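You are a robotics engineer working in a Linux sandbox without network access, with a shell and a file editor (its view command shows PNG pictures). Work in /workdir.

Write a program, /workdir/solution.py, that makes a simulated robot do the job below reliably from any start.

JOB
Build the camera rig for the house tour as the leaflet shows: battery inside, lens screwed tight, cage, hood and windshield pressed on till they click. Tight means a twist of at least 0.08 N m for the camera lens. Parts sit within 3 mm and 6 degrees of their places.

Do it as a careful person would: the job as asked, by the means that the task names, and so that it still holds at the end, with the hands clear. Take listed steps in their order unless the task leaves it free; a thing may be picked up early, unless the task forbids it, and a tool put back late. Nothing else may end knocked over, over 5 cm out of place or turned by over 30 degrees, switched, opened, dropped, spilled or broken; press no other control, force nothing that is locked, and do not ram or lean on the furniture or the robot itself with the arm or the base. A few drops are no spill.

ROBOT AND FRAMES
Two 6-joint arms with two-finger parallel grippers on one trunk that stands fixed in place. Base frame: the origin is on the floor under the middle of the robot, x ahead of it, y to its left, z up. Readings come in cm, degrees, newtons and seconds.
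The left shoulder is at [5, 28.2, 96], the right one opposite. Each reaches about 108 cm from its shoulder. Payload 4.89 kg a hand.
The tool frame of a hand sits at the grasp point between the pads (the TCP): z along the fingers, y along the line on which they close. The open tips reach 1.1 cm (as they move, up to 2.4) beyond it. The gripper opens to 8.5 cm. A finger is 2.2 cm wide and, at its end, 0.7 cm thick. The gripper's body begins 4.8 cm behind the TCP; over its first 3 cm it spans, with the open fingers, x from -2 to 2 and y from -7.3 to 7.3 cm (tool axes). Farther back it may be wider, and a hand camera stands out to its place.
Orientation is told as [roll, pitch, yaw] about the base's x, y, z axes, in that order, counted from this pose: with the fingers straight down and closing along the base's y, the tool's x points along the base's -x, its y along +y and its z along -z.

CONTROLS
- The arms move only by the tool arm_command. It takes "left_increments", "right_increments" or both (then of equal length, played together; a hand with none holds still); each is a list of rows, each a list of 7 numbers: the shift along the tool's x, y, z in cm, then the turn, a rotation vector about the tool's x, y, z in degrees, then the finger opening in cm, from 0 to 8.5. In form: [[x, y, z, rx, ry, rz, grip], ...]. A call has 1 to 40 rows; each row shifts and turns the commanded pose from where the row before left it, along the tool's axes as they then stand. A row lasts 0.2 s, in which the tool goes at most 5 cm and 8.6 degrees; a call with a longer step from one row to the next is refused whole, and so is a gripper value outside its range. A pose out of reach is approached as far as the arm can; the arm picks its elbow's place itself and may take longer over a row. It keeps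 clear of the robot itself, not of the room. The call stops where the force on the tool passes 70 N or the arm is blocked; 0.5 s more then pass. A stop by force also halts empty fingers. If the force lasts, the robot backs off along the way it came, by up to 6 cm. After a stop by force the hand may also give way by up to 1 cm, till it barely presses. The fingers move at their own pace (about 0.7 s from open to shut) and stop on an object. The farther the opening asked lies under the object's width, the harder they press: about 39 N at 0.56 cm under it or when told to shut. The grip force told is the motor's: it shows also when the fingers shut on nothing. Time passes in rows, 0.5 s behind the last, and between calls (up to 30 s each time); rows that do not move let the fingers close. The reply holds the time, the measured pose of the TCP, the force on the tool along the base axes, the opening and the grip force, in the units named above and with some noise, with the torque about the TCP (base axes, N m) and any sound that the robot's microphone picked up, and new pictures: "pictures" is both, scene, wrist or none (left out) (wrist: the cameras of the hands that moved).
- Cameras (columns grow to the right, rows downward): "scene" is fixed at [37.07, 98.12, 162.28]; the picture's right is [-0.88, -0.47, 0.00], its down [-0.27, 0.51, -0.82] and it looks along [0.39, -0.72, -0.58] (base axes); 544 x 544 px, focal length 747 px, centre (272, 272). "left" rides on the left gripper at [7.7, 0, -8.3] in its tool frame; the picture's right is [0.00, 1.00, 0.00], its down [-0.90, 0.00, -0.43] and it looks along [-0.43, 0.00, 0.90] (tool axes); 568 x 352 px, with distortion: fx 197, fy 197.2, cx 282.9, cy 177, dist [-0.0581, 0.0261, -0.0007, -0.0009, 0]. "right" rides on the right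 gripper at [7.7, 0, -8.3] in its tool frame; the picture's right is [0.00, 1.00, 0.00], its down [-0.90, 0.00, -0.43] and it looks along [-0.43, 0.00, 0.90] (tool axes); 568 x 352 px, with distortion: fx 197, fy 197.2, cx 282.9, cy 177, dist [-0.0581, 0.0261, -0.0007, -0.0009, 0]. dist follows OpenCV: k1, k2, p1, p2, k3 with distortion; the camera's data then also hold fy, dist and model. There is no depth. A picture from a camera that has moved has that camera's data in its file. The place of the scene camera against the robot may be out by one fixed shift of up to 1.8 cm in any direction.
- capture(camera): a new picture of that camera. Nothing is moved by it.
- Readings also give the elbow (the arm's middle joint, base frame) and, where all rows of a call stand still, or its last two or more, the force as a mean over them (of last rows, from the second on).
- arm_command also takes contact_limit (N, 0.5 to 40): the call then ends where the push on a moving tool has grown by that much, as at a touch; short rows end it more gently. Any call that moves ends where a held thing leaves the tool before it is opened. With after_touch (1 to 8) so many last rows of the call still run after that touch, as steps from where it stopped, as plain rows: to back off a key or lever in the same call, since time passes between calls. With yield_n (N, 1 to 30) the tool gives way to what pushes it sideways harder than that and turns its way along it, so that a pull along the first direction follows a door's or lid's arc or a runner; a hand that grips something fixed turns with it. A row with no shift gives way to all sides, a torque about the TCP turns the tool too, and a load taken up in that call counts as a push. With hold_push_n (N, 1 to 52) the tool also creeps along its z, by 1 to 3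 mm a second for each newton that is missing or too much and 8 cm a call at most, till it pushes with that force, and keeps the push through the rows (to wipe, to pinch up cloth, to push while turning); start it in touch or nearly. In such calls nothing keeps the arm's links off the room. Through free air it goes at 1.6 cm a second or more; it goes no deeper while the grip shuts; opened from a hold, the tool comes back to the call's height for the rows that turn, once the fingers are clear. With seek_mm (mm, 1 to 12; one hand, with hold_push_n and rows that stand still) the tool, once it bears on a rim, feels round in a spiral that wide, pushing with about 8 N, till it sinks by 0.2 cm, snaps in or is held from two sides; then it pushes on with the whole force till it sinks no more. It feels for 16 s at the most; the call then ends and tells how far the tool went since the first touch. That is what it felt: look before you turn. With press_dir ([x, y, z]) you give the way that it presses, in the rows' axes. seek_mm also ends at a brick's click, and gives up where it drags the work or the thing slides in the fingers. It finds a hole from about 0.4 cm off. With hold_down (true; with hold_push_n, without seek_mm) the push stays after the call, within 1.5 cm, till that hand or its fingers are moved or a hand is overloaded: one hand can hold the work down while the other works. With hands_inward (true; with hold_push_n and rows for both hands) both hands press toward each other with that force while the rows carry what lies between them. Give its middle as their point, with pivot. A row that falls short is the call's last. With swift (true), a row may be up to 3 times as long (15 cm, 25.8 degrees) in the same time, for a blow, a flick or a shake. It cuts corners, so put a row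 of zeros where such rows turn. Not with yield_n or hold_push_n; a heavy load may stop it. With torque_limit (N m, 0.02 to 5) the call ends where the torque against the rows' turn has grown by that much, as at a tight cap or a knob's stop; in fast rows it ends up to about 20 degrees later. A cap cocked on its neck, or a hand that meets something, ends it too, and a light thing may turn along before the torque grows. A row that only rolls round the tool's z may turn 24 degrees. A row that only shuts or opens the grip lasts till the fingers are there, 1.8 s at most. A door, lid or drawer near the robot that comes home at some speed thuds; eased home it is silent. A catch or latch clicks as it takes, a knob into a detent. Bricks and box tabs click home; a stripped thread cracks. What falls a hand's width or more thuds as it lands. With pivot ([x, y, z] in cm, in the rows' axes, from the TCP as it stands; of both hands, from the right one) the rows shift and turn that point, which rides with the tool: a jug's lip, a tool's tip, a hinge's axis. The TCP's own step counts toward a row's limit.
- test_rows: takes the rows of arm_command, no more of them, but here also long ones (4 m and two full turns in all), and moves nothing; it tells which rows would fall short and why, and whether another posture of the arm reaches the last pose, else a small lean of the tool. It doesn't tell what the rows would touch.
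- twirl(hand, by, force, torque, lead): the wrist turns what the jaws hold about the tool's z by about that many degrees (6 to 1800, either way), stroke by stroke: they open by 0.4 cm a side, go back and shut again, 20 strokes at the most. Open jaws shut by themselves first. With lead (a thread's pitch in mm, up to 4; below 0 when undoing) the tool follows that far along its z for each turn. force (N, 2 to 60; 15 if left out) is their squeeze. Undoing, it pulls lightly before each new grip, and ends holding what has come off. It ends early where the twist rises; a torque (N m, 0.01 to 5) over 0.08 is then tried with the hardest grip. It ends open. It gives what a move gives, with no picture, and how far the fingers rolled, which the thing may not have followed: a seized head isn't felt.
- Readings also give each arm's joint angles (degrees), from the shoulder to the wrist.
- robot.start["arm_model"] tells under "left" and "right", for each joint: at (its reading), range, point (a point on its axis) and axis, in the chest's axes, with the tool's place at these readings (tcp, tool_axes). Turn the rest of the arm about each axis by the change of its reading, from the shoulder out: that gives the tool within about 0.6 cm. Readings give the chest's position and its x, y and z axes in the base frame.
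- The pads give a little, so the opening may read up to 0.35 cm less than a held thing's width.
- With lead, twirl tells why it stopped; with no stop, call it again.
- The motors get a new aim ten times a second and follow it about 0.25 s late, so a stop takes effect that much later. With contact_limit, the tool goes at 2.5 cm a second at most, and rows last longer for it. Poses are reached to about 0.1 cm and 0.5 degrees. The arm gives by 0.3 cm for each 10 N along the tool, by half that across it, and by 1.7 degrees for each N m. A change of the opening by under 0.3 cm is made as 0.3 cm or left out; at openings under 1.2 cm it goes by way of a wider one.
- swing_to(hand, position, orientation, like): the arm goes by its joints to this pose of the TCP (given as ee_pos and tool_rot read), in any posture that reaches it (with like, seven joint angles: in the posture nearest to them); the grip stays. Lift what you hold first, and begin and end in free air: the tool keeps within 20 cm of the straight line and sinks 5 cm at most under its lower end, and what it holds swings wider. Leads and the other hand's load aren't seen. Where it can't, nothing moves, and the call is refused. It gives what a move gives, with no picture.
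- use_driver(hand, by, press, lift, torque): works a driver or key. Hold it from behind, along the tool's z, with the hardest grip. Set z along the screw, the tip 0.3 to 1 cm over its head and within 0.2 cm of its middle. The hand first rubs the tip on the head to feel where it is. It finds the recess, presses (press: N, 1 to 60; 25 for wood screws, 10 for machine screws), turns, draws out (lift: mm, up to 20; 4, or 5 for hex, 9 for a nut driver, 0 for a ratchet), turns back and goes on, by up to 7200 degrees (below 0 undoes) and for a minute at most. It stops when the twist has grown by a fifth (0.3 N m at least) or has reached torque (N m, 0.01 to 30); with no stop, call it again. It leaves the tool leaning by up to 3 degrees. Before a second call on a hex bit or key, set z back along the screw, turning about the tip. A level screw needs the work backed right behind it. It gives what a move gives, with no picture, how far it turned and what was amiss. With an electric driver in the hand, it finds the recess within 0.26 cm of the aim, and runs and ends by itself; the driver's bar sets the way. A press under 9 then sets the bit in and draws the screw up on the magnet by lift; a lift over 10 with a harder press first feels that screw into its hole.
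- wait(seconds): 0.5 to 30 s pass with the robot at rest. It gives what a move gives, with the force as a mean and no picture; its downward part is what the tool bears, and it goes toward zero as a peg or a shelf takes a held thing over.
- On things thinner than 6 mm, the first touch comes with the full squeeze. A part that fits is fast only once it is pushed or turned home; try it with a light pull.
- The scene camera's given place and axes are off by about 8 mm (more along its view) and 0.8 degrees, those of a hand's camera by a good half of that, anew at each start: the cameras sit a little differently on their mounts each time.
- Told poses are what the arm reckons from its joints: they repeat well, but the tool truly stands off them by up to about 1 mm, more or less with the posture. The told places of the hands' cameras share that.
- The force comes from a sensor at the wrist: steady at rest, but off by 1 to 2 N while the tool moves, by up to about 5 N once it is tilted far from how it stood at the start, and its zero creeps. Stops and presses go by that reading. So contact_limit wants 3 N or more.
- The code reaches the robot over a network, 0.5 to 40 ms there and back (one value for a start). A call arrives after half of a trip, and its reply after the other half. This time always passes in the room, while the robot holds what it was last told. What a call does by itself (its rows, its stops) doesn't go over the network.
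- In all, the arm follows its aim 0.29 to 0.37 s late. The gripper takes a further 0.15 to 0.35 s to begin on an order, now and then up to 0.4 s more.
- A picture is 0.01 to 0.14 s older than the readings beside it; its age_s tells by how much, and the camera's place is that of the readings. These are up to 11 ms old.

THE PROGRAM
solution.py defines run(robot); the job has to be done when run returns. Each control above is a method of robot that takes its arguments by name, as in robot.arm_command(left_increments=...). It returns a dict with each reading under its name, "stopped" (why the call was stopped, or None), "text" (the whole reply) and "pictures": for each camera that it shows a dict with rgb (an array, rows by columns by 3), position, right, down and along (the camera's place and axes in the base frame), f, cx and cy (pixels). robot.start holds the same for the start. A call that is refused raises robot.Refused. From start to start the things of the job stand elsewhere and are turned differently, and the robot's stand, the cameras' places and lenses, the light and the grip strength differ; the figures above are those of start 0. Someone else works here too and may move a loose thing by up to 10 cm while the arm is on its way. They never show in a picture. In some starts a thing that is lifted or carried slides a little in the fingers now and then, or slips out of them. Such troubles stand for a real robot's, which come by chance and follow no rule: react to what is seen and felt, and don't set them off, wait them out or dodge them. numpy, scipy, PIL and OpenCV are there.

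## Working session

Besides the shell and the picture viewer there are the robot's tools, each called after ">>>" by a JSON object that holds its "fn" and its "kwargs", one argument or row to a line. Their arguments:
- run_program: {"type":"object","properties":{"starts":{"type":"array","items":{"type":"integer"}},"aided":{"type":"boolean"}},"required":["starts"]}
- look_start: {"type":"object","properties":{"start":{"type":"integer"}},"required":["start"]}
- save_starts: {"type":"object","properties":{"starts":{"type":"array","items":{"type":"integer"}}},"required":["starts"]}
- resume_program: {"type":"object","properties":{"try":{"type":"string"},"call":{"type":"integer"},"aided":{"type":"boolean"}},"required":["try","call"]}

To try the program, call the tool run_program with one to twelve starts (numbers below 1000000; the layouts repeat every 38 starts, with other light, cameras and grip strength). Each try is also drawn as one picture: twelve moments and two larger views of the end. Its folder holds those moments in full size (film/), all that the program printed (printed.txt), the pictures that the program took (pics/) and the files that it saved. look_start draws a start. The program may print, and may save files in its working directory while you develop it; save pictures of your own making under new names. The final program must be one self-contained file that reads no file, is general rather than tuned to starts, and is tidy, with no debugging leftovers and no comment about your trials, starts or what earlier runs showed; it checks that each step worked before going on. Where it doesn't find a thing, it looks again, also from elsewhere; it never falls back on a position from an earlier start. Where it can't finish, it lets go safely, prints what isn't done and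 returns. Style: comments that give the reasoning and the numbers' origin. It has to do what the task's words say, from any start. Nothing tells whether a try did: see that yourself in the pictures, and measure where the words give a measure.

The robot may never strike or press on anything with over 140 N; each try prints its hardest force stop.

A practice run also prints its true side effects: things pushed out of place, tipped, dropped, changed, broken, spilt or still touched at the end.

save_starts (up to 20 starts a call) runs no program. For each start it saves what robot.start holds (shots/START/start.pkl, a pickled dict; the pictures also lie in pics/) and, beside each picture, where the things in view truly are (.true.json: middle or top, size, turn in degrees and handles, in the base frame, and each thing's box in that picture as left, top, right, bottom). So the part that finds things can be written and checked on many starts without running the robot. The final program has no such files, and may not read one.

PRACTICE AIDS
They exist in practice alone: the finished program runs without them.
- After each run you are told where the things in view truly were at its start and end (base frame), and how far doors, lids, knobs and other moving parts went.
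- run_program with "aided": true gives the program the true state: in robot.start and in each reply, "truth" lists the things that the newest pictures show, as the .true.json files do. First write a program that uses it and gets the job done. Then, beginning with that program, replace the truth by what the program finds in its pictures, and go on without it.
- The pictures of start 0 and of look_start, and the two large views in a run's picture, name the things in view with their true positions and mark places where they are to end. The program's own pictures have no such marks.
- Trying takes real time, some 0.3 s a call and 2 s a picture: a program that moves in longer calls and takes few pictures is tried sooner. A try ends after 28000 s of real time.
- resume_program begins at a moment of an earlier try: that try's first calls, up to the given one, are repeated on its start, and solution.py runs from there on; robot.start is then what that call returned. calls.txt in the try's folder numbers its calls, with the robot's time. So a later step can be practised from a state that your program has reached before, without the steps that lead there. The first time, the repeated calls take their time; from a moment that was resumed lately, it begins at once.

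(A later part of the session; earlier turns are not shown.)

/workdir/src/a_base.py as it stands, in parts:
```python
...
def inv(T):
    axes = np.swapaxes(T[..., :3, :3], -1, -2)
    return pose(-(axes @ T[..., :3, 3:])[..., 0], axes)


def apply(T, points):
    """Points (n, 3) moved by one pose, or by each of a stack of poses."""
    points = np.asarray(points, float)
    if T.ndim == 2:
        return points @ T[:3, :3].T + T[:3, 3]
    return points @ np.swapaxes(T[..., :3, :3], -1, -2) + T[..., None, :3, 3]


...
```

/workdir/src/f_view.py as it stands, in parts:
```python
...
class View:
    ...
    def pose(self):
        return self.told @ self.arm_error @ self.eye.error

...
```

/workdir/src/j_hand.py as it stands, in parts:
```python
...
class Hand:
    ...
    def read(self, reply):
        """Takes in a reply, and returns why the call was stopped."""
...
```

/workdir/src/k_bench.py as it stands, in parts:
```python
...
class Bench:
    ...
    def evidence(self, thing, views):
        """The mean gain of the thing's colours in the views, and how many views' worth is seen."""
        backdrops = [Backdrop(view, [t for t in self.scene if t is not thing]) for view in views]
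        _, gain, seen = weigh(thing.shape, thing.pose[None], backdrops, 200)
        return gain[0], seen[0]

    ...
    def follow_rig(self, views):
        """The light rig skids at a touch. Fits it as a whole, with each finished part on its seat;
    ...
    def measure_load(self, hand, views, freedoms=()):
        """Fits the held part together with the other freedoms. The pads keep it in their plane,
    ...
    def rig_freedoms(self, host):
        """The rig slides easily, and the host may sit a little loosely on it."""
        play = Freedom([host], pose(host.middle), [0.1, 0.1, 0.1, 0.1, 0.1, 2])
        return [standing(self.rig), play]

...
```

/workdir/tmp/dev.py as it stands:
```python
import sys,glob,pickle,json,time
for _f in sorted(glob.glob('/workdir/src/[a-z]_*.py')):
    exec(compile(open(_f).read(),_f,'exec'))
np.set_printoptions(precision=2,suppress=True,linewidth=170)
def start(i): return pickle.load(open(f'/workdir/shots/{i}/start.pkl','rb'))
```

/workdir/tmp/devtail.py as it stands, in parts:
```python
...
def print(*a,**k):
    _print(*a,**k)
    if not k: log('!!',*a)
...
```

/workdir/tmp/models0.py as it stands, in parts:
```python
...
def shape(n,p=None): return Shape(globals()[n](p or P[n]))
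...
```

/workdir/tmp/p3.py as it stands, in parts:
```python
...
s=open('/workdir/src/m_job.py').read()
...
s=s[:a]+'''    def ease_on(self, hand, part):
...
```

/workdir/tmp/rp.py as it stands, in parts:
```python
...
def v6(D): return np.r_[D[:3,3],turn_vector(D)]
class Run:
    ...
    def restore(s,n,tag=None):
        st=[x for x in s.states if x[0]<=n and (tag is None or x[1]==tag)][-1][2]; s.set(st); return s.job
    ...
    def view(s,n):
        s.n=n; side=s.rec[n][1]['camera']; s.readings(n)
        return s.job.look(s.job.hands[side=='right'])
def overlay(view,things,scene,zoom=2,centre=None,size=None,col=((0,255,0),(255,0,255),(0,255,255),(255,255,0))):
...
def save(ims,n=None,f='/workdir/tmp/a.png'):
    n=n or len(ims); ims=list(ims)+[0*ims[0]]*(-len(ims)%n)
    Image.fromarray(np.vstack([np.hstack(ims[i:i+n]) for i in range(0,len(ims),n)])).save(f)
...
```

```bash
cd /workdir && cat src/k_bench.py
```

```text
# ----------------------------------------------------------------------------------------------
# The bench: what is known about the table, and how it is kept up to date by looking
# ----------------------------------------------------------------------------------------------

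# The left hand's survey (the right one's is mirrored): the camera's place, the spot that it
# looks at, and the way of the picture's long side. Every spot in reach is seen from three sides.
SURVEY = [((58, 44, 102), (80, 38, 75), Y), ((58, 12, 102), (80, 20, 75), Y),
          ((70, 20, 104), (79, 0, 75), X), ((80, 6, 102), (83, 24, 75), X),
          ((76, 28, 102), (92, 28, 75), Y), ((88, 32, 104), (83, 30, 75), X),
          ((80, 58, 102), (82, 38, 75), X)]
PARKED = (52, 52, 104)
BACK = 7.0          # how far the open hand comes in and leaves straight along its fingers
HOVER = 3.0         # how far over the table, or short of a rim, a carried part stops for a look
# Before anything is seen: the table with parts of up to 11 cm, and where the leaflet may stand.
UNSEEN = crate((58, 150), 200, (0, 85)) + crate((96, 150), 200, (0, 33)).at(
    shift(96, 0, TABLE_TOP) @ turn(Y, 29) @ shift(-96, 0, 0))
# The ways in which a part may slide between the pads: along the tool's x and z, and about its y.
SLIDES = np.array([(x, 0, z, 0, a, 0) for x in np.linspace(-2, 2, 33)
                   for z in np.linspace(-2, 2, 33) for a in range(-27, 28, 3)])
# The ways in which the rig may skid on the table.
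SKIDS = np.array([(x, y, 0, 0, 0, a) for x in np.linspace(-2.4, 2.4, 33)
                  for y in np.linspace(-2.4, 2.4, 33) for a in range(-9, 10, 3)])


def aims(place, target, rolls=np.arange(0, 360, 15)):
    """Poses of the TCP that put the camera at a place, with the target clear above the fingers."""
    facing = frame(place, np.subtract(target, place), Y)[..., None, :, :]
    return facing @ turn(Z, rolls) @ turn(X, -12) @ inv(CAMERA_MOUNT)


def label_vote(battery, views):
    """Above 0 if the battery's pale print lies 3.4 to 4.8 cm up its broad faces, as it does when
    the battery is the right way round."""
    x, z = np.meshgrid(np.linspace(-0.7, 0.7, 8), np.linspace(0.8, 5.4, 24))
    printed = np.where((z > 3.3) & (z < 4.9), 1.0, 0) - ((z > 2.5) & (z < 3.3) | (z > 4.9))
    pattern = (printed - printed[::-1])[:, 0]
    pattern -= np.polyval(np.polyfit(z[:, 0], pattern, 1), z[:, 0])     # blind to shading
    vote = 0
    for view, side in itertools.product(views, (1, -1)):
        points = apply(battery.pose, np.dstack([x, 0 * x + side * 0.9, z]))
        eye, pixels = view.pose[:3, 3], view.project(points).astype(np.float32)
        facing = side * unit(eye - battery.middle) @ battery.pose[:3, 1]
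        hidden = np.isfinite(view.robot_bulk.cast(eye, unit(points - eye).reshape(-1, 3)))
        if facing > 0.3 and view.eye.inside(pixels).all() and not hidden.any():
            red = cv2.remap(view.image, pixels, None, cv2.INTER_LINEAR)[..., 0]
            vote += facing * np.log(red + 0.05).mean(1) @ pattern
    return vote


def hole_vote(windshield, views):
    """Above 0 if its open end, and not its dome, shows a spot that is darker than all around it.
    It may lie 4 mm off the model's axis. Less light falls into a level hole than an upright one."""
    telling = 0.38 - 0.2 * abs(windshield.pose[2, 2])       # as a logarithm of the brightness
    circle = turn(Z, range(0, 360, 20))[:, :3, 0]
    offsets = np.array(list(itertools.product((-0.4, -0.2, 0, 0.2, 0.4), repeat=3)))[:, None]
    vote = 0
    for view, (side, z) in itertools.product(views, ((-1, 0), (1, 5.5))):
        points = apply(windshield.pose, np.vstack([0.35 * circle, 1.2 * circle]) + z * Z + offsets)
        eye, pixels = view.pose[:3, 3], view.project(points).astype(np.float32)
        rays = points[len(points) // 2] - eye
        facing = -side * unit(rays[0]) @ windshield.pose[:3, 2]
        hidden = view.robot_bulk.cast(eye, unit(rays)) < np.linalg.norm(rays, axis=1)
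        if facing > 0.4 and view.eye.inside(pixels).all() and not hidden.any():
            red = np.log(cv2.remap(view.image, pixels, None, cv2.INTER_LINEAR)[..., 0] + 0.05)
            darker = (np.percentile(red[:, 18:], 25, axis=1) - np.median(red[:, :18], axis=1)).max()
            vote -= side * min(darker - telling, telling) * facing / np.linalg.norm(rays[0])
    return vote


class Bench:
    def __init__(self, robot):
        self.hands = [Hand(robot, "left"), Hand(robot, "right")]
        squarely = range(-45, 46, 15)
        self.table, self.leaflet = Thing("table", yaws=[0]), Thing("leaflet", yaws=squarely)
        self.boards = [Thing("left board", yaws=squarely), Thing("right board", yaws=squarely)]
        self.parts = make_parts()
        self.tripod, self.battery, self.cage, self.camera, self.lens, self.hood = self.parts[:6]
        self.surveys = 0

    @property
    def scene(self):
        things = [self.table, self.leaflet, *self.boards, *self.parts]
        return [thing for thing in things if thing.pose is not None]

    @property
    def edge(self):
        """The x of the table's front edge."""
        return self.table.middle[0] + self.table.shape.low[0]

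    @property
    def rig(self):
        return [self.tripod] + [part for part in self.parts[1:] if part.on]

    @property
    def loads(self):
        return [hand.load for hand in self.hands]

    def other(self, hand):
        return self.hands[hand is self.hands[0]]

    def clutter(self, *without):
        """The bulk of all but the arms. Loose parts are the least certain, and the easiest upset."""
        total = UNSEEN if self.table.pose is None else NOTHING
        for thing in self.scene:
            if thing not in without:
                known = thing in (self.table, *self.boards, *self.rig)
                total += thing.bulk.grown(0 if known else 0.3).at(thing.pose)
        return total

    def travel(self, hand, goals):
        hand.travel(goals, self.clutter(hand.load) + self.other(hand).bulk())

    def park(self, hand):
        """Out of the other arm's way. A load is kept low and over the table."""
        goal = pose(PARKED * hand.mirror, FINGERS_DOWN)
        if hand.load:
            places = np.array([(x, y, z) for z in (88, 94, 100) for y in (50, 40) for x in (72, 64)])
            goals = pose(places * hand.mirror, np.array([hand.T[:3, :3], FINGERS_DOWN])[:, None])
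            goals = goals.reshape(-1, 4, 4)
            goal = goals[hand.room(goals, hand.laden, self.clutter(hand.load)).argmax()]
        if gap(hand.T, goal)[0] > 1:
            self.travel(hand, goal)

    # Looking

    def look(self, hand):
        pads = hand.T @ turn(Z, [0, 180]) @ shift(0, hand.width / 2, fingertip(hand.width))
        bulk = sum(((finger_bulk(h.width) + palm_bulk(h.width)).at(h.T) for h in self.hands), NOTHING)
        other = self.other(hand)
        return View(hand.picture(), hand.eye, bulk + arm_bulk(other.kin, other.q), pads)

    def look_round(self, hand, stations):
        """A view from each station, or from higher up where there is no room for the hand."""
        views = []
        self.park(self.other(hand))
        hand.jaws(8.5)
        for place, target, wide in stations:
            poses = aims(place + np.outer([0, 4, 8, 12], Z), target).reshape(-1, 4, 4)
            obstacles = self.clutter() + self.other(hand).bulk()
            cost = (np.abs(hand.kin.inverse(poses) - hand.q).max(1) / 300
                    - np.abs(poses[:, :3, 1] @ wide) + np.repeat([0, 0.4, 0.8, 1.2], 24))
            free = np.flatnonzero(hand.room(poses, hand_bulk(8.5), obstacles) > 1)
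            if len(free):
                self.travel(hand, poses[free[cost[free].argsort()[:10]]])
                views.append(self.look(hand))
        return views

    def survey(self):
        """Views of the whole table from the empty hands, from other places each time."""
        offset = np.random.default_rng(self.surveys).normal(0, 3 * (self.surveys > 0), (7, 3))
        self.surveys += 1
        views = []
        for hand in self.hands:
            if not hand.load:
                views += self.look_round(hand, [
                    (place * hand.mirror + aside * [1, 1, 0], target * hand.mirror, wide)
                    for (place, target, wide), aside in zip(SURVEY, offset)])
        return views

    def ground(self, thing):
        """The cells of the FIELD on which the thing may be found."""
        points = np.dstack([FIELD, np.full(FIELD.shape[:2], TABLE_TOP)])
        where = (np.abs(FIELD - self.table.middle[:2]) < self.table.shape.high[:2] - 1).all(-1)
        if thing in self.boards:
            where &= (FIELD[..., 1] > self.table.middle[1]) == (thing is self.boards[0])
        if thing is not self.leaflet:       # neither under the leaflet nor behind it
            x, y, _ = np.moveaxis(apply(inv(self.leaflet.pose), points), -1, 0)
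            where &= (x < 0) | (np.abs(y) > 22)
        return where

    def find(self, thing, views):
        """Searches the views. A find has edges where the model has them: a share of 0.7 or more
        is usual, while shadows and print that are taken for a part stay under 0.5."""
        where, finds = self.ground(thing), []
        for _ in range(3):
            gain, support = search(thing, views, self.scene, where)
            finds.append((support * (gain > 0.5), thing.pose))
            if finds[-1][0] > 0.6:
                break
            where = where & (np.linalg.norm(FIELD - thing.middle[:2], axis=-1) > 7)
        support, thing.pose = max(finds, key=lambda find: find[0])
        thing.views = [view for view in views if view.eye.inside(view.project(thing.middle))]
        # These two have nearly the same outline either way round.
        vote = {"battery": label_vote, "windshield": hole_vote}.get(thing.name)
        if vote and vote(thing, thing.views) < 0:
            thing.pose = thing.pose @ shift(z=thing.shape.high[2]) @ turn(Y, 180)
            fit(thing.views, [loose(thing)], self.scene)
        return support

    def first_survey(self):
        """Finds the large things, fits the cameras' true seats to them, then finds the parts."""
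        views = self.survey()
        for hand in self.hands:
            get_used_to(hand.eye, [view for view in views if view.eye is hand.eye])
        find_table(self.table, views)
        for thing in (self.leaflet, *self.boards, self.tripod):
            self.find(thing, views)
        support = fit(views, [standing([thing]) for thing in self.scene], self.scene,
                      (5, 4, 3, 2, 1.5, 1, 1, 0.8, 0.8), calibrate=True)
        if min(support.values()) < 0.5:
            for thing in self.scene:
                thing.pose = None
            raise Trouble("the table, its boards and the tripod are not seen clearly")
        self.find_parts(self.parts[1:], views)

    def find_parts(self, parts, views):
        """Large ones first, since each find helps to explain the pictures for the next."""
        for part in parts:
            part.pose = None
        for part in sorted(parts, key=lambda part: -part.shape.faces[2].mean()):
            if self.find(part, views) < 0.5:
                part.pose = None

    def evidence(self, thing, views):
        """The mean gain of the thing's colours in the views, and how many views' worth is seen."""
        backdrops = [Backdrop(view, [t for t in self.scene if t is not thing]) for view in views]
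        _, gain, seen = weigh(thing.shape, thing.pose[None], backdrops, 200)
        return gain[0], seen[0]

    def check_for_moves(self, view):
        """A loose part in plain view must be where it was."""
        for part in self.parts:
            if part.pose is not None and not part.on and part not in self.loads:
                if np.linalg.norm(part.middle - view.pose[:3, 3]) < 35:
                    gain, seen = self.evidence(part, [view])
                    if gain < 0 and seen > 0.7:
                        raise Trouble(f"the {part.name} is no longer where it was")

    def confirm(self, part, view):
        """Refines a lying part's pose with a close view, which has the last word on its place."""
        self.check_for_moves(view)
        part.views.append(view)
        if len(part.views) > 1:
            fit(part.views, [loose(part) if part.ups else standing([part])], self.scene)
        sliding = Freedom([part], pose(part.middle), [1, 1, 0.002, 0.02, 0.02, 5])
        if fit([view], [sliding], self.scene, (5, 4, 3, 2, 1.5, 1, 0.8), 0.001)[part] < 0.4:
            raise Trouble(f"the {part.name} is not as it was")

    def take_stock(self):
        """A new survey, after which every thing is either seen where it is or counted as lost."""
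        if self.table.pose is None:
            return self.first_survey()
        views = self.survey()

        def stays(thing, freedom):
            return (fit(views, [freedom], self.scene)[thing] > 0.5
                    and self.evidence(thing, views)[0] > 0.3)

        for thing in (self.leaflet, *self.boards):
            if not stays(thing, standing([thing])):
                self.find(thing, views)
        moved = self.tripod not in self.loads and not stays(self.tripod, standing(self.rig))
        if moved:
            self.find_rig(views)
        if self.tripod.on:
            views += self.inspect()
        if moved and len(self.rig) == 1:        # its place has to be judged anew
            self.tripod.on = False
        lying = [part for part in self.parts[1:] if not part.on and part not in self.loads]
        for part in lying:
            part.views = [view for view in views + part.views[-1:] * part.lodged
                          if part.pose is not None and view.eye.inside(view.project(part.middle))]
        self.find_parts([part for part in lying if part.pose is None
                         or not (part.lodged or stays(part, loose(part)))], views)

    def inspect(self):
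        """Looks at the rig from four sides and checks each seat, that of a missing part too."""
        centre = apply(self.tripod.pose, 14 * Z)
        views = [view for hand in self.hands if not hand.load for view in self.look_round(hand, [
            (centre + offset * hand.mirror, centre, Y) for offset in ((-15, 13, 11), (3, 19, 13))])]
        self.follow_rig(views)
        for part in self.parts[1:]:
            if part not in self.loads and (part.on or part.pose is None or part.lodged):
                self.check_seat(part, views)
        return views

    def find_rig(self, views):
        """The tripod's legs look alike, so what it carries helps to tell how it is turned."""
        carried = {part: inv(self.tripod.pose) @ part.pose for part in self.rig}
        for part in carried:
            part.pose = None
        self.find(self.tripod, views)
        finds = []
        for T in self.tripod.pose @ turn(Z, [0, 120, 240]):
            for part, offset in carried.items():
                part.pose = T @ offset
            support = fit(views, [standing(self.rig)], self.scene)
            finds.append((np.mean(list(support.values())), support[self.tripod], self.tripod.pose))
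        _, support, T = max(finds, key=lambda find: find[0])
        for part, offset in carried.items():
            part.pose = T @ offset
        self.tripod.views = views
        if support < 0.5:
            raise Trouble("the tripod is not seen standing")

    def follow_rig(self, views):
        """The light rig skids at a touch. Fits it as a whole, with each finished part on its seat;
        if its edges are not found nearby, it is searched for."""
        for part in self.rig[1:]:
            if part.fast:
                part.pose = part.home
        before = {part: part.pose for part in self.rig}

        def fitted(move, sigmas):
            for part, T in before.items():
                part.pose = move @ T
            shares = np.array(list(fit(views, [standing(self.rig)], self.scene, sigmas).values()))
            return (shares.sum() / max((shares > 0).sum(), 1),      # a hidden part has no say
                    self.tripod.pose @ inv(before[self.tripod]))

        support, move = fitted(np.eye(4), (6, 5, 4, 3, 2, 1.5))
        if support < 0.6:
            moves = before[self.tripod] @ small_move(SKIDS) @ inv(before[self.tripod])
            for part, T in before.items():
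                part.pose = T
            scores = sum(weigh_edges(part, moves @ T, views, self.scene) for part, T in before.items())
            if fitted(moves[scores.argmax()], (3, 2.5, 2, 1.5))[0] < support:
                fitted(move, (1.5,))

    def check_seat(self, part, views):
        """Looks for the part on its seat and along its way there. It is on if it sits within the
        job's 3 mm and 6 degrees, or is yet to be pressed home. A hidden part stays as it was,
        and so does one that has clicked or is screwed on."""
        if part.host.pose is None or not part.host.on:
            part.on = False
            return
        if part.fast and part.fastens:
            part.on, part.pose = True, part.home
            return
        before, part.pose = part.pose, part.host.pose @ part.seat
        part.pose = part.pose if before is None else part.like(part.pose, before)
        if self.evidence(part, views)[1] < 0.15:
            part.pose = before
            return
        tried = part.pose @ pose(np.outer(np.arange(0, part.rim + 0.5, 0.1), part.way))
        clearest = tried[weigh_edges(part, tried, views, self.scene).argmax()]
        rest, results = [other for other in self.rig if other is not part], []
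        # A looser fit always finds a few more edges, which the seated one is given credit for.
        for part.pose, play, credit in ((tried[0], 0.02, 0.08), (clearest, 0.3, 0)):
            support = fit(views, [standing(rest), loose(part, play, 10 * play)], self.scene)[part]
            gain = self.evidence(part, views)[0]
            results.append((support + credit + 0.2 * min(gain, 0.5), support > 0.4 and gain > -0.2,
                            part.pose))
        _, seen, part.pose = max(results, key=lambda result: result[0])
        allowed = part.rim if part.fastens else 0
        nearest = part.home @ pose(np.clip(part.height, 0, allowed) * part.way)
        distance, angle = gap(*np.array([part.pose, nearest]) @ pose(part.shape.middle))
        part.on = seen and distance < 0.3 and angle < 6 and part is not self.hood
        part.fast = part.on and not part.fastens
        part.pose, part.views = nearest if part.on else part.pose if seen else None, views

    def measure_load(self, hand, views, freedoms=()):
        """Fits the held part together with the other freedoms. The pads keep it in their plane,
        but within that it may have slid by more than a fit from its old pose would find."""
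        part, before, shape = hand.load, hand.load.pose, hand.load.shape
        if part.squeeze:
            part.shape = Squashed(shape, hand.grasp[:3, 1], min(hand.width / 3.32, 1))
        play = 0.1 if len(views) > 1 else 0.002     # one view cannot tell depth
        pivot = pose(part.middle, hand.T[:3, :3])

        def fitted(start, others=(), sigmas=(2, 1.7, 1.4, 1.2, 1, 0.8)):
            part.pose = start
            between = Freedom([part], pivot, [0.5, play, 0.5, 10 * play, 10, 10 * play])
            return fit(views, [between, *others], self.scene, sigmas)

        support = fitted(before, freedoms, (3, 2.5, 2, 1.7, 1.4, 1.2, 1, 0.8, 0.8))
        results, part.pose = [(support[part] + 0.04, support[part], part.pose)], before
        tried = pivot @ small_move(SLIDES) @ inv(pivot) @ before
        scores = weigh_edges(part, tried, views, self.scene)
        scores[scores < 0.8 * scores.max()] = -np.inf
        corners = apply(tried, part.shape.hull[::len(part.shape.hull) // 8])
        for _ in range(4):      # the best guesses that are 2.5 mm or more from all that are done
            done = apply(results[-1][2], part.shape.hull[::len(part.shape.hull) // 8])
            scores[np.abs(corners - done).max((1, 2)) < 0.25] = -np.inf
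            if scores.max() > -np.inf:
                k = scores.argmax()
                scores[np.abs(corners - corners[k]).max((1, 2)) < 0.25] = -np.inf
                again = fitted(tried[k])[part]
                results.append((again, again, part.pose))
        _, support[part], part.pose = max(results, key=lambda result: result[0])
        hand.grasp, part.shape = inv(part.pose) @ hand.T, shape
        return support

    def rig_freedoms(self, host):
        """The rig slides easily, and the host may sit a little loosely on it."""
        play = Freedom([host], pose(host.middle), [0.1, 0.1, 0.1, 0.1, 0.1, 2])
        return [standing(self.rig), play]

    def viewpoints(self, hand, part, target):
        """Poses from which the free hand sees the held part meet its seat, the best first: near,
        unhidden, from a little above, and across the line of sight of the hand that holds it."""
        worker = self.other(hand)
        at_rim = target @ pose(part.rim * part.way)
        spot = apply(at_rim, part.shape.middle - part.way * np.ptp(part.shape.hull @ part.way) / 2)
        path = target @ pose(np.outer([0, part.rim + HOVER], part.way)) @ worker.grasp
        path = np.concatenate([path, path[:1] @ shift(z=-BACK)])
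        sweep = hand_bulk(worker.width + 1.4).at(path) + arm_bulk(worker.kin, worker.kin.inverse(path))
        sweep = sum((Bulk(poses, sweep.halves, sweep.radii) for poses in sweep.poses), NOTHING)
        ways = DIRECTIONS[(DIRECTIONS[:, 2] > 0.15) & (DIRECTIONS[:, 2] < 0.8)]
        places = np.vstack([spot + distance * ways for distance in (14, 19)])
        points = apply(at_rim, part.shape.points[::len(part.shape.points) // 40])
        hiders = [thing for thing in self.rig if thing is not part.host]
        own_line = unit(spot - (at_rim @ worker.grasp @ CAMERA_MOUNT)[:3, 3])
        merit = []
        for place in places:
            depth, _ = first_hit(place, unit(points - place),
                                 hand_bulk(worker.width).at(at_rim @ worker.grasp), hiders)
            shown = np.mean(depth > np.linalg.norm(points - place, axis=1))
            across = np.linalg.norm(np.cross(unit(spot - place), own_line))
            backed = min(0.5 - unit(spot - place)[2], 1)        # by the table rather than the wall
            merit.append(shown * across * backed * np.linalg.norm(spot - place) ** -0.5)
        poses = aims(places, spot, np.arange(0, 360, 30))
        merit = np.array(merit)[:, None] * (1 - 0.15 * np.abs(poses[..., 2, 1]))
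        poses, merit = poses.reshape(-1, 4, 4), merit.ravel()
        merit /= 1 + hand.strain(hand.kin.inverse(poses))
        merit[hand.room(poses, hand_bulk(hand.width), self.clutter() + sweep) < 1.9] = 0
        if merit.max() == 0:
            raise Trouble(f"there is no place from which to watch the {part.name}")
        best = merit.reshape(len(places), -1).argmax(1) + np.arange(len(places)) * 12
        best = best[np.argsort(-merit[best])[:15]]
        return poses[best[merit[best] > 0]]
```

```bash
cd /workdir && cat src/m_job.py; cat tmp/rp.py; cat tmp/devtail.py
```

```text
# ----------------------------------------------------------------------------------------------
# The job
# ----------------------------------------------------------------------------------------------

# The sockets have 0.6 mm of play to each side, about as much as sight and arm err. If a part
# lands on the rim, these offsets are tried in turn.
NUDGES = [(0, 0)] * 2 + [(radius * np.cos(a), radius * np.sin(a))
                         for radius, start in ((0.09, 0), (0.16, 30), (0.22, 0))
                         for a in np.radians(start + np.array([0, 180, 60, 240, 120, 300]))]


class Job(Planner):
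    @property
    def snaps(self):
        return sum(hand.snaps for hand in self.hands)

    # Picking up and putting down

    def pick(self, hand, part, grip, T):
        """Returns empty-handed if a close look calls for another plan."""
        self.park(self.other(hand))
        hand.jaws(grip.opening)
        self.travel(hand, T @ shift(z=-BACK))
        before = part.pose
        self.confirm(part, self.look(hand))
        goal = part.like(part.pose, before) @ inv(before) @ T
        distance, angle = gap(goal, T)
        if distance > 0.5 or angle > 4:
            return
        if grip.flush:      # a lean of one degree would lift a tip by a third of the edge's height
            goal = frame(goal[:3, 3], -Z, goal[:3, 0])
        lift = (part.rim + 1) * (part.pose[:3, :3] @ part.way) if part.lodged else HOVER * Z
        self.close_on(hand, part, goal, grip)
        hand.take(part)
        if hand.line(pose(lift) @ hand.aim, 0.7, contact_limit=15):
            self.let_go(hand)
            raise Trouble(f"the {part.name} is caught on something")

    def close_on(self, hand, part, T, grip):
        hand.settle(T @ shift(z=1.5 - BACK))
        hand.line(T @ shift(z=-0.6), 0.5, contact_limit=6)
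        hand.line(T, 0.2, contact_limit=6)
        if gap(hand.T, T)[0] < 0.3:
            if grip.flush:      # the tips feel the table, then slide along it step by step
                hand.line(T @ shift(z=1.2), 0.1, contact_limit=3.5)
                tips = hand.aim @ shift(z=fingertip(hand.width))
                for hand.opening in grip.width + np.array([0.8, 0.4, 0.1, -0.2]):
                    hand.rows(np.array([tips @ shift(z=-fingertip(hand.opening))] * 2))
            hand.jaws(grip.shut)
            # The pads give by up to 0.35 cm, and foam by more.
            if not hand.empty and -0.45 - part.squeeze < hand.width - grip.width < 0.25:
                return
        self.withdraw(hand, grip.opening)
        raise Trouble(f"the fingers did not close on the {part.name} as they should")

    def withdraw(self, hand, opening):
        hand.jaws(min(opening, 8.5))
        path = hand.aim @ pose(np.outer(np.arange(1, BACK + 1), -Z))
        hand.follow(path[np.isfinite(hand.strain(hand.kin.inverse(path)))], contact_limit=8)

    def let_go(self, hand):
        part, hand.load = hand.load, None
        self.withdraw(hand, hand.width + (2.2 if part.squeeze else 1.4))       # foam springs back

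    def put_down(self, hand, part, T):
        """Returns with the part still in hand if it has slid too far for this place."""
        self.park(self.other(hand))
        self.travel(hand, shift(z=HOVER) @ T @ hand.grasp)
        view = self.look(hand)
        self.check_for_moves(view)
        self.measure_load(hand, [view])
        if not self.has_room(hand, shift(z=0.1) @ T @ hand.grasp):
            return
        hand.settle(shift(z=0.7) @ T @ hand.grasp)
        hand.line(shift(z=-0.8) @ T @ hand.grasp, 0.12, contact_limit=3.5)
        if part.pose[2, 3] > T[2, 3] + 0.4:
            hand.line(shift(z=HOVER) @ hand.aim)
            raise Trouble(f"something is in the way of setting the {part.name} down")
        self.let_go(hand)
        part.pose = T
        part.views = [self.look(hand)]

    def has_room(self, hand, T):
        return hand.room(T[None], hand_bulk(hand.width), self.clutter(hand.load))[0] > 0

    # Mounting

    def measure(self, hand):
        """Both cameras' view of the held part and of the rig that it is to go on."""
        part = hand.load
        views = [self.look(h) for h in self.hands]
        self.follow_rig(views)
        support = self.measure_load(hand, views, self.rig_freedoms(part.host))
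        if support[part] < 0.4 or support[part.host] < 0.4:
            raise Trouble(f"the {part.name} and the {part.host.name} are not seen as they should be")

    def mount(self, hand, part, T):
        """Returns with the part still in hand if it has slid too far to go on."""
        helper, seat = self.other(hand), inv(part.host.pose) @ T

        def over_seat(height, nudge=(0, 0)):
            aside = frame((0, 0, 0), part.way, X)[:3, :2] @ nudge
            return part.host.pose @ seat @ pose(height * part.way + aside) @ hand.grasp

        self.park(helper)
        self.travel(hand, over_seat(part.rim + HOVER))
        try:
            if part in (self.lens, self.hood):
                steady = Grip(5.6, HOLD[None], np.zeros(1))
                helper.jaws(steady.opening)
                self.travel(helper, self.camera.pose @ HOLD @ shift(z=-BACK))
                self.measure(hand)
                self.close_on(helper, self.camera, self.camera.pose @ HOLD, steady)
            else:
                helper.jaws(8.5)
                self.travel(helper, self.viewpoints(helper, part, T))
                self.measure(hand)
            self.insert(hand, part, over_seat)
        finally:
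            try:
                if hand.load and (part.on or self.back_out(hand, part.rim + HOVER)):
                    self.let_go(hand)
            finally:
                if helper.opening == 0:
                    self.withdraw(helper, 7.0)
        if not hand.load:
            views = [self.look(h) for h in self.hands]
            self.follow_rig(views)
            self.check_seat(part, views)
            if not part.on:
                raise Trouble(f"the {part.name} does not sit as it should")

    def back_out(self, hand, height):
        """Draws the held part back to this height over its seat; tells if it sticks."""
        part = hand.load
        way = part.home[:3, :3] @ part.way
        return hand.line(pose(max(height - part.height, 0) * way) @ hand.aim, 0.3, contact_limit=12)

    def insert(self, hand, part, over_seat):
        """Feels the held part into its socket and fastens it."""
        # The rig rocks under about 10 N on an end of the cage.
        feel = 10 if part in (self.battery, self.cage, self.camera) else 7
        height = part.rim + 0.4
        for nudge in NUDGES:
            if part is self.lens and not twirlable(hand.grasp):
                return
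            deepest, deep_enough = -0.5, 0.5
            if not self.has_room(hand, over_seat(0.25)):
                if not (part.slack and self.has_room(hand, over_seat(part.slack))):
                    return
                deepest, deep_enough = part.slack, part.slack + 0.4
            hand.settle(over_seat(height))
            self.measure(hand)
            hand.settle(over_seat(height, nudge))
            if part.squeeze:
                self.ease_on(hand, part)
            else:
                snaps = self.snaps
                hand.line(over_seat(deepest, nudge), 0.13, contact_limit=feel)
                if part.height < deep_enough and part is self.lens:
                    self.screw(hand)
                elif part.height < deep_enough:
                    part.fast = not part.push or self.snaps > snaps or self.push(hand, part)
                    part.on = part.fast or part is self.cage        # the hood would fall off
            if part.on:
                return
            # A part that is well in only eases off, to be centred anew.
            height = part.height + 0.3 if part.height < part.rim - 0.6 else part.rim + 0.4
            self.back_out(hand, height)
        raise Trouble(f"the {part.name} does not go on")

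    def ease_on(self, hand, part):
        """Squeezed foam does not go over the microphone, and it drops out of jaws that ease their
        grip. So it is stood on the tip first, and led down as the jaws give way step by step."""
        at_rim = shift(z=part.rim - part.height) @ hand.aim
        for opening, depth in ((part.squeeze, 0.3), (2.62, 0.4), (2.94, 0.5), (3.26, 1.2)):
            hand.jaws(opening)
            hand.line(shift(z=-depth) @ at_rim, 0.1, contact_limit=3)
        self.check_seat(part, [self.look(h) for h in self.hands])
        part.on = part.on and part.height < part.rim - 0.7
        if not part.on:     # it has stayed on the tip, while the jaws slid down it
            hand.line(at_rim, 0.3)
            hand.jaws(part.squeeze)

    def push(self, hand, part, slack=0.8):
        """Pushes ever harder till the part clicks; slowly, so as to overshoot by 3 N at most."""
        snaps, way = self.snaps, part.home[:3, :3] @ part.way
        goal = pose(-(slack + part.push / 10) * way) @ hand.aim
        for force in part.push * np.array([1, 1.3, 1.65]):
            if not hand.line(goal, 0.06, contact_limit=float(force)):
                hand.line(hand.T)       # eases off, as the arm does by itself after a stop
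            if self.snaps > snaps:
                return True
        return False

    def screw(self, hand):
        """Turns the lens till it is tight, once a light pull has shown that its thread has caught."""
        start = hand.aim
        hand.rows(start @ turn(Z, np.linspace(0, CATCH, 10)[1:]), hold_push_n=5)
        if not hand.line(hand.aim @ shift(z=-0.7), 0.08, contact_limit=4):
            return hand.settle(start @ shift(z=-0.7))
        self.lens.on = True
        hand.rows(np.array([hand.aim] * 4), hold_push_n=4)
        for _ in range(6):      # the thread is three turns of 1 mm; 0.08 N m are asked for
            hand.twirl(by=360, force=20, torque=0.15, lead=1)
            self.lens.fast = "torque asked for" in hand.text
            if self.lens.fast:
                return
        raise Trouble("the lens does not get tight")

    def press(self, part):
        """Presses the cage (in its tray) or the windshield home with the shut fingertips."""
        before = part.pose
        found = self.touch(apply(before, (3.4 if part is self.cage else 5.7) * Z), (0, 15), 0 * Z)
        if not found:
            raise Trouble(f"there is no room to press the {part.name}")
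        hand, T = found
        self.park(self.other(hand))
        hand.jaws(min(hand.opening, 4.5))       # open enough to look past the fingers
        self.travel(hand, shift(z=HOVER + 1) @ T)
        self.follow_rig([self.look(hand)])
        hand.jaws(0)
        T = part.pose @ inv(before) @ T
        hand.settle(shift(z=0.6) @ T)
        part.fast = self.push(hand, part, 1.0 + part.height)
        hand.line(shift(z=HOVER) @ T, 0.5)
        if not part.fast:
            raise Trouble(f"the {part.name} does not click")

    def drag(self, part):
        """Draws a part that no grasp reaches into the open, with the fingertips on its top."""
        moves = np.vstack([length * turn(Z, range(0, 360, 20))[:, :3, 0] for length in (3, 5, 7)])
        others = self.clutter(part)
        # Things that are as near as the pictures err count as touched, not as in the way.
        gaps = np.array([part.bulk.at(pose(share * moves + 0.4 * Z) @ part.pose).clearance(others)
                         for share in np.linspace(0, 1, 6)])
        places = np.c_[(part.middle + moves)[:, :2], np.full(len(moves), TABLE_TOP)]
        free = (gaps.min(0) > min(gaps[0, 0], 0) - 0.15) & (places[:, 0] > self.edge + 6)
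        merit = self.openness(part, places) - 0.3 * np.maximum(places[:, 0] - 85, 0)
        for place in part.dragged_from:
            merit += np.minimum(np.linalg.norm((places - place)[:, :2], axis=1), 8)
        top = np.r_[part.middle[:2], apply(part.pose, part.shape.hull)[:, 2].max()]
        for move in moves[free][np.argsort(-merit[free])[:12]]:
            found = self.touch(top, (0, 25, 45, 60), move)
            if found:
                hand, T = found
                self.park(self.other(hand))
                hand.jaws(0)
                self.travel(hand, shift(z=HOVER) @ T)
                hand.line(shift(z=-0.8) @ T, 0.13, contact_limit=4)
                hand.line(shift(z=-0.1) @ hand.aim)     # about 5 N
                hand.line(pose(move) @ hand.aim, 0.4, contact_limit=12)
                hand.line(shift(z=HOVER) @ hand.aim, 0.7, contact_limit=8)
                part.dragged_from.append(part.middle)
                part.pose = pose(move) @ part.pose
                raise Trouble(f"the {part.name} had to be drawn into the open")
        raise Trouble(f"no grasp brings the {part.name} to its place")

    # The whole

    def advance(self, part):
        """One move toward having the part in its place."""
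        if part.pose is None:
            raise Trouble(f"the {part.name} is not found")
        if part is self.tripod and part not in self.loads:
            part.seat = self.rig_place()
            if np.allclose(part.seat, part.pose):
                part.on = part.fast = True
                return
        goal = part.host.pose @ part.seat if part.host else part.seat
        for hand in self.hands:
            if hand.load not in (None, part):
                return self.put_down(hand, hand.load, self.rest_for(hand))
        if part.on:
            if part is self.lens:
                raise Trouble("the lens is on but not tight")
            return self.press(part)
        leg = self.plan(part, goal)
        if not leg:
            if part in self.loads or part.lodged:
                raise Trouble(f"no grasp brings the {part.name} to its place")
            return self.drag(part)
        hand, grip, T, end, final = leg
        if hand.load is not part:
            self.pick(hand, part, grip, T)
        elif final and part.host:
            self.mount(hand, part, end)
        else:
            self.put_down(hand, part, end)
            part.on = part.fast = final and not hand.load

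    def undone(self):
        return [part for part in self.parts if not (part.on and part.fast)]

    def clear(self, hand):
        """Lays down whatever the hand still holds, and takes the hand away."""
        if hand.load:
            self.put_down(hand, hand.load, self.rest_for(hand))
        self.park(hand)


def run(robot):
    job, troubles, informed = Job(robot), 0, False
    for _ in range(100):        # a part takes two moves, and two more for each change of grasp
        try:
            if not informed:
                job.take_stock()
                informed = True
            if job.undone():
                job.advance(job.undone()[0])
            if not job.undone():
                job.inspect()
                if not job.undone():
                    break
                raise Trouble(f"the {job.undone()[0].name} does not sit as it should")
        except (Trouble, robot.Refused) as why:
            troubles, informed = troubles + 1, False
            if troubles > 12:
                print(f"Giving up, since {why}.")
                break
            print(f"Looking again, since {why}.")
    for hand in job.hands:
        try:
            job.clear(hand)
        except (Trouble, robot.Refused) as why:
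            print(f"The {hand.side} hand stays where it is, since {why}.")
    print("Not done: " + ", ".join(part.name for part in job.undone()) if job.undone() else "Done.")
exec(open('/workdir/tmp/dev.py').read())
from PIL import Image
def loadall(f):
    out=[]; f=open(f,'rb')
    while True:
        try: out.append(pickle.load(f))
        except EOFError: return out
def v6(D): return np.r_[D[:3,3],turn_vector(D)]
class Run:
    def __init__(s,pat):
        s.dir=sorted(glob.glob('/workdir/runs/'+pat))[-1]
        s.rec=loadall(s.dir+'/rec.pkl'); s.start=s.rec[0]; s.Refused=KeyError
        try: s.states=loadall(s.dir+'/states.pkl')
        except FileNotFoundError: s.states=[]
        s.job=Job(s); s.pic=dict(zip([i for i,r in enumerate(s.rec) if i and r[0]=='capture'][::-1],sorted(glob.glob(s.dir+'/pics/*.png'),key=lambda f:int(f.split('/')[-1].split('_')[0]))[::-1])); s.pic=dict(sorted(s.pic.items()))
    def restore(s,n,tag=None):
        st=[x for x in s.states if x[0]<=n and (tag is None or x[1]==tag)][-1][2]; s.set(st); return s.job
    def set(s,st):
        J=s.job; named={t.name:t for t in [J.table,J.leaflet,*J.boards,*J.parts]}
        for k,t in named.items():
            t.pose,t.on,t.fast=st.get(k,(None,0,0))
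        for h in J.hands:
            v=st[h.side]; h.eye.error,h.eye.gain,l,h.grasp,h.opening=v[:5]; h.load=named[l] if l else None
            if len(v)>5: h.T,h.q,h.width=v[5:]
    def readings(s,n):
        k=n
        while k>0 and 'left_ee_pos' not in s.rec[k][2]: k-=1
        for h in s.job.hands:
            l=h.load; h.load=None; h.read(s.rec[k][2]); h.load=l
    def capture(s,camera):
        p=dict(s.rec[s.n][2]['pictures'][camera]); p['rgb']=np.array(Image.open(s.pic[s.n]).convert('RGB'))
        return {'pictures':{camera:p}}
    def view(s,n):
        s.n=n; side=s.rec[n][1]['camera']; s.readings(n)
        return s.job.look(s.job.hands[side=='right'])
def overlay(view,things,scene,zoom=2,centre=None,size=None,col=((0,255,0),(255,0,255),(0,255,255),(255,255,0))):
    im=cv2.resize(view.rgb,None,fx=zoom,fy=zoom,interpolation=cv2.INTER_CUBIC)
    for i,t in enumerate(things):
        e=Edges(view,t.shape,t.pose,view.robot_bulk,[x for x in scene if x is not t])
        for p in (view.project(apply(t.pose,e.points))+.5)*zoom-.5: cv2.circle(im,(int(round(p[0])),int(round(p[1]))),0 if zoom<3 else 1,col[i%4],-1)
    if centre is not None:
        c=(view.project(centre)*zoom).astype(int); im=np.pad(im,((size,size),(size,size),(0,0))); c=np.clip(c,0,np.array(im.shape[1::-1])-2*size)+size
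        im=im[c[1]-size//2:c[1]+size//2,c[0]-size//2:c[0]+size//2]
    return im
def save(ims,n=None,f='/workdir/tmp/a.png'):
    n=n or len(ims); ims=list(ims)+[0*ims[0]]*(-len(ims)%n)
    Image.fromarray(np.vstack([np.hstack(ims[i:i+n]) for i in range(0,len(ims),n)])).save(f)
def caps(R,a,b): return [n for n in R.pic if a<=n<=b]
def shot(R,n,names,zoom=3,size=380,fitit=None):
    J=R.restore(n); v=R.view(n); P={p.name:p for p in J.parts}
    for h in J.hands:
        if h.load: h.load.pose=h.T@inv(h.grasp)
    ts=[P[k] for k in names]
    return overlay(v,ts,J.scene,zoom,ts[0].middle,size)
def path(R,n):
    name,k,c=R.rec[n]
    if name!='arm_command': return None,None,None
    side='left' if 'left_increments' in k else 'right'; R.readings(n-1); h=R.job.hands[side=='right']; T=h.T; out=[T]
    for r in k[side+'_increments']:
        for _ in range(4): T=T@small_move(np.array(r[:6])/4); out.append(T)
    return h,np.array(out),h.width
PROFILE=0
RESUME=None
import pickle, time, copy, traceback
np.set_printoptions(precision=2,suppress=True,linewidth=200)
_LOG=open('log.txt','w') if not globals().get('REPLAY') else sys.stdout
_N=[0]; _T0=time.time()
def log(*a): print(_N[0],*a,file=_LOG,flush=True)
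class Rec:
    def __init__(s,robot):
        s.r=robot; s.start=robot.start; s.Refused=robot.Refused; s.f=open('rec.pkl','wb'); pickle.dump(pickle.load(open('/workdir/runs/'+RESUME[0]+'/rec.pkl','rb')) if RESUME else robot.start,s.f)
    def __getattr__(s,name):
        def call(**k):
            r=getattr(s.r,name)(**k); _N[0]+=1
            c=dict(r); c['pictures']={a:{x:y for x,y in b.items() if x!='rgb'} for a,b in (r.get('pictures') or {}).items()}
            pickle.dump((name,k,c),s.f); s.f.flush()
            ex=[l.split('): the force on the tool changed by as')[0][:150] for l in r['text'].split('\n') if l and not l.startswith(('left_','right_','chest','t:')) and 'joints allow' not in l and 'so far:' not in l] if name!='capture' else []
            if ex:
                h=k.get('hand') or ('left' if 'left_increments' in k else 'right')
                log('   >',name,h[0],{a:b for a,b in k.items() if 'incr' not in a},r[h+'_contact_force'],ex)
            return r
        return call
def v6(D): return np.r_[D[:3,3],turn_vector(D)]
def hook(cls,name,before=None,after=None):
    f=getattr(cls,name)
    def g(s,*a,**k):
        m=before(s,*a) if before else None
        r=f(s,*a,**k)
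        if after: after(s,r,m,*a)
        return r
    setattr(cls,name,g)
_fit=fit; LAST={}
def fit(*a,**k):
    r=_fit(*a,**k); LAST.update({t.name:round(float(x),2) for t,x in r.items()}); return r
hook(Bench,'find',after=lambda s,r,m,t,v:log('find',t.name,'%.2f'%r,t.middle,t.pose[2,:3]))
hook(Bench,'first_survey',after=lambda s,r,m:log('eyes',*[v6(h.eye.error) for h in s.hands],'%.0fs'%(time.time()-_T0)))
hook(Planner,'plan',after=lambda s,r,m,p,g:r and log('plan',p.name,r[0].side,'held' if r[0].load else 'w%.1f lean %.0f'%(r[1].width,angle_between(r[2][:3,2],-Z)),'final' if r[4] else ('rest',r[3][:3,3],r[3][2,:3]),'%.0fs'%(time.time()-_T0)))
hook(Bench,'confirm',lambda s,p,v:p.pose,lambda s,r,m,p,v:log(' confirm',v6(inv(m)@p.pose),LAST[p.name]))
hook(Job,'close_on',after=lambda s,r,m,h,p,*a:log(' closed',p.name,h.width))
hook(Bench,'measure_load',lambda s,h,*a:(h.load.pose,h.load.host and h.load.host.pose),lambda s,r,m,h,*a:log(' load',v6(inv(m[0])@h.load.pose),'%.2f'%r[h.load],*(['host',v6(inv(m[1])@h.load.host.pose),'%.2f'%r[h.load.host],'rel',v6(inv(h.load.home)@h.load.pose)] if h.load.host in r else [])))
def _line(s,goal,step=2.0,f=Hand.line,**k):
    r=f(s,goal,step,**k); p=s.load
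    if p and p.host and p.host.on and step<0.15 and gap(p.pose,p.home)[0]<6: log('  at',v6(inv(p.home)@p.pose))
    return r
Hand.line=_line
def _seated(s,part,views,f=Bench.check_seat):
    global fit
    g=fit; got=[]
    def spy(*a,**k):
        r=g(*a,**k); got.append(v6(inv(part.home)@part.pose)); got.append('%.2f g%.1f'%(r[part],s.evidence(part,views)[0])); return r
    fit=spy
    try: r=f(s,part,views)
    finally: fit=g
    log(' SEATED' if part.on else ' UNSEATED',part.name,*got); return r
Bench.check_seat=_seated
_ST=open('states.pkl','wb')
def state(s): return {t.name:(t.pose,getattr(t,'on',0),getattr(t,'fast',0)) for t in s.scene}|{h.side:(h.eye.error,h.eye.gain,h.load and h.load.name,h.grasp,h.opening,h.T,h.q,h.width) for h in s.hands}
def dump(s,tag): pickle.dump((_N[0],tag,state(s)),_ST); _ST.flush()
hook(Job,'advance',lambda s,p:dump(s,'advance'))
hook(Bench,'look',after=lambda s,r,m,h:dump(s,h.side))
if RESUME:
    def _loadall(f):
        out=[]; f=open(f,'rb')
        while True:
            try: out.append(pickle.load(f))
            except EOFError: return out
    _D='/workdir/runs/'+RESUME[0]
    def _init(s,robot,f=Bench.__init__):
        rec=_loadall(_D+'/rec.pkl'); now=robot.start; robot.start=rec[0]; f(s,robot)
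        st=[x for x in _loadall(_D+'/states.pkl') if x[0]<=RESUME[1]][-1][2]
        named={t.name:t for t in [s.table,s.leaflet,*s.boards,*s.parts]}
        for k,t in named.items(): t.pose,t.on,t.fast=st.get(k,(None,0,0))
        for h in s.hands:
            h.eye.error,h.eye.gain,l,h.grasp,h.opening=st[h.side][:5]; h.load=None; h.read(now); h.aim=h.T
            if l and not h.empty: h.load=named[l]; h.hold=h.opening; h.read(now)
            elif l: named[l].pose=None
        s.surveys=1; s.tripod.seat=s.tripod.pose
    Bench.__init__=_init
_print=print
def print(*a,**k):
    _print(*a,**k)
    if not k: log('!!',*a)
_run=run
def run(robot):
    import cProfile; pr=cProfile.Profile(time.process_time) if PROFILE else None
    try:
        if pr: pr.runcall(_run,Rec(robot)); pr.dump_stats('prof.out')
        else: _run(Rec(robot))
    except Exception: print(traceback.format_exc()[-1500:])
    print('calls',_N[0],'%.0fs cpu %.0fs'%(time.time()-_T0,time.process_time()))
```

```bash
cd /workdir && cat tmp/dev.py; cat tmp/ed.py; cat tmp/lg.py; cat tmp/t62.py; ls tmp | tr '\n' ' '; python tmp/lg.py 044_start78 270 400 'load|!!|closed|plan'
```

```text
import sys,glob,pickle,json,time
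for _f in sorted(glob.glob('/workdir/src/[a-z]_*.py')):
    exec(compile(open(_f).read(),_f,'exec'))
np.set_printoptions(precision=2,suppress=True,linewidth=170)
def start(i): return pickle.load(open(f'/workdir/shots/{i}/start.pkl','rb'))
def sub(f,a,b,n=1):
    f=[x for x in __import__('glob').glob('/workdir/src/'+f+'_*.py')][0] if len(f)==1 else f
    s=open(f).read(); assert s.count(a)>=1,(f,a); assert n==0 or s.count(a)==1,('many',f,a); s=s.replace(a,b); open(f,'w').write(s)
import sys,glob,re
# lg.py run_glob [from] [to] [regex]
for d in sorted(glob.glob('/workdir/runs/'+sys.argv[1])):
    a=int(sys.argv[2]) if len(sys.argv)>2 else 0; b=int(sys.argv[3]) if len(sys.argv)>3 else 99999; pat=sys.argv[4] if len(sys.argv)>4 else ''
    print('==',d[14:])
    for l in open(d+'/log.txt'):
        m=re.match(r'(\d+) ',l)
        if not m or not a<=int(m[1])<=b or not re.search(pat,l): continue
        l=re.sub(r'\s+',' ',l); l=l.replace('[ ','[').replace(' ]',']').replace('arm_command ','').replace("'contact_limit': ",'cl').replace('-0. ','0 ').replace('0. ','0 ').replace('-0.','-.').replace(' 0.',' .').replace('[0.','[.').replace('stopped in row','row').replace("'",'').replace('"','')
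        l=re.sub(r' \((left|right) hand','',l)
        print(l[:200])
import glob,re,numpy as np,collections
D=collections.defaultdict(list)
for d in sorted(glob.glob('/workdir/runs/0[34]*')):
    if d[14:17] not in ('032','037','041','043','044') and int(d[14:17])<46: continue
    try: L=open(d+'/log.txt').read().split('\n')
    except Exception: continue
    cur=None; ev=''
    for l in L:
        m=re.search(r'closed (\w+)',l)
        if m and cur is None: cur=m[1]; ev=''
        if '!!' in l or 'confirm' in l: cur=None
        if cur and 'left the tool' in l: ev+='L'
        m=re.search(r' load \[(.*?)\]',l)
        if m and cur:
            v=np.array(m[1].split(),float); D[cur].append((round(float(np.linalg.norm(v[:3])),1),int(np.linalg.norm(v[3:5])),d[-2:]+ev)); cur=None
for k,v in D.items(): print(k,len(v),sorted([x for x in v if x[0]>.45 or x[1]>6 or 'L' in x[2]])[::-1])
C.pkl C2.pkl __pycache__ a.png all13.sh b.png ba.py build.py cal.pkl cam.py col.pkl cov.py crops.py d0.txt d1.txt dev.py devtail.py dimfit.py dims.json dims.py dry.py e1.py ed.py exp.py explore1.py eyes.pkl hand0.py kin.py lg.py models0.py mot.py o1.txt o13.txt o2.txt old_c_view.py ortho.py p1.py p2.py p3.py res rp.py scenes0.png scenes12.png scenes18.png scenes24.png scenes30.png scenes6.png show2.py show3.py survey_prog.py sv.py sw.txt swfit.py t1.py t10.py t11.py t12.py t13.py t14.py t15.py t16.py t17.py t18.py t19.py t2.py t20.py t21.py t22.py t23.py t24.py t25.py t3.py t30.py t4.py t40.py t41.py t42.py t43.py t44.py t45.py t5.py t50.py t51.py t52.py t53.py t54.py t55.py t56.py t57.py t58.py t59.py t6.py t60.py t61.py t62.py t7.py t8.py t9.py truth.py x1.py x2.py == 044_start78
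272 plan microphone right w1.6 lean 15 final 653s 
279 closed microphone 1.55 
280 plan microphone right held final 664s 
284 load [.13 -.53 1.5 16.54 .55 .07] .47 host [.01 -.04 -.01 -.01 .05 -.03] .77 rel [.23 -.54 6.39 16.65 .29 -.] 
285 plan microphone right held (rest, array([78.95, 15.06, 75.9]), array([-.5 , .87, .])) 686s 
293 load [.06 -.96 .56 -3.12 -.17 .03] .48 
298 !! Looking again, since something is in the way of setting the microphone down. 
321 plan microphone right held final 760s 
326 load [-.08 1.94 2.37 23.52 .65 -.31] .62 host [.01 .01 -.02 .06 .02 .14] .91 rel [.02 1.96 7.1 23.72 .98 -.] 
327 plan microphone right held (rest, array([76.06, 20.05, 75.9]), array([., 1., .])) 784s 
332 load [-.01 .17 -.28 -.34 -.02 .01] .45 
335 !! Looking again, since the microphone has slipped out of the right hand. 
378 plan microphone left w1.6 lean 6 final 895s 
386 closed microphone 1.55 
387 plan microphone left held final 913s 
391 load [-.05 -.51 2.19 21.62 1.87 .03] .38 host [.02 -.06 .03 -.01 -.01 .27] .78 rel [.08 -.6 6.93 21.72 1.75 -.] 
392 !! Looking again, since the microphone and the cage are not seen as they should be. 
```

```bash
cd /workdir && cat > tmp/t70.py <<'E'
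exec(open('/workdir/tmp/rp.py').read())
CASES=[('044_start78',284,2),('044_start78',293,1),('044_start78',326,2),('044_start78',332,1),('044_start78',391,2),('044_start83',232,2),('044_start83',361,2),('044_start76',41,1)]
if len(sys.argv)>1: CASES=[CASES[int(a)] for a in sys.argv[1:]]
ims=[]
for pat,n,k in CASES:
    R=Run(pat); ns=[c for c in R.pic if c<=n][-k:]
    J=R.restore(ns[-1]); views=[R.view(c) for c in ns]
    h=[h for h in J.hands if h.load][0]; p=h.load; p.pose=h.T@inv(h.grasp); b=p.pose
    t=time.time()
    if k==2:
        J.follow_rig(views); s=J.measure_load(h,views,J.rig_freedoms(p.host))
    else: s=J.measure_load(h,views)
    piv=pose(apply(b,p.shape.middle),h.T[:3,:3])
    print(pat,n,p.name,'%.2f'%s[p],v6(inv(piv)@p.pose@inv(b)@piv),'gain %.2f %.2f'%J.evidence(p,views),'%.1fs'%(time.time()-t))
    for v in views: ims.append(overlay(v,[p],J.scene,2,p.middle,380))
save(ims,5)
E
python tmp/t70.py
```

```text
044_start78 284 microphone 0.47 [ -1.01   0.01   2.06  -0.16 -26.86   0.26] gain -0.37 1.30 2.0s
044_start78 293 microphone 0.48 [-0.53 -0.    0.75  0.   -3.12 -0.  ] gain 1.47 0.96 0.5s
044_start78 326 microphone 0.61 [-2.01 -0.04 -0.36  0.05 23.61  0.52] gain 0.61 1.07 1.7s
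044_start78 332 microphone 0.45 [ 0.19 -0.   -0.28 -0.   -0.34 -0.  ] gain 1.98 0.89 0.5s
044_start78 391 microphone 0.38 [-1.87 -0.06  1.94  0.12 25.83  0.16] gain -0.30 1.89 1.9s
044_start83 232 light 0.82 [ 0.08  0.06  2.08 -0.61  3.33 -0.29] gain 1.52 1.68 2.6s
044_start83 361 windshield 0.57 [  0.87   0.04   2.    -1.25 -14.67   0.08] gain 0.11 1.78 1.6s
044_start76 41 tripod 0.84 [-0.09  0.    0.09  0.    0.16 -0.  ] gain 2.63 0.90 0.7s
```

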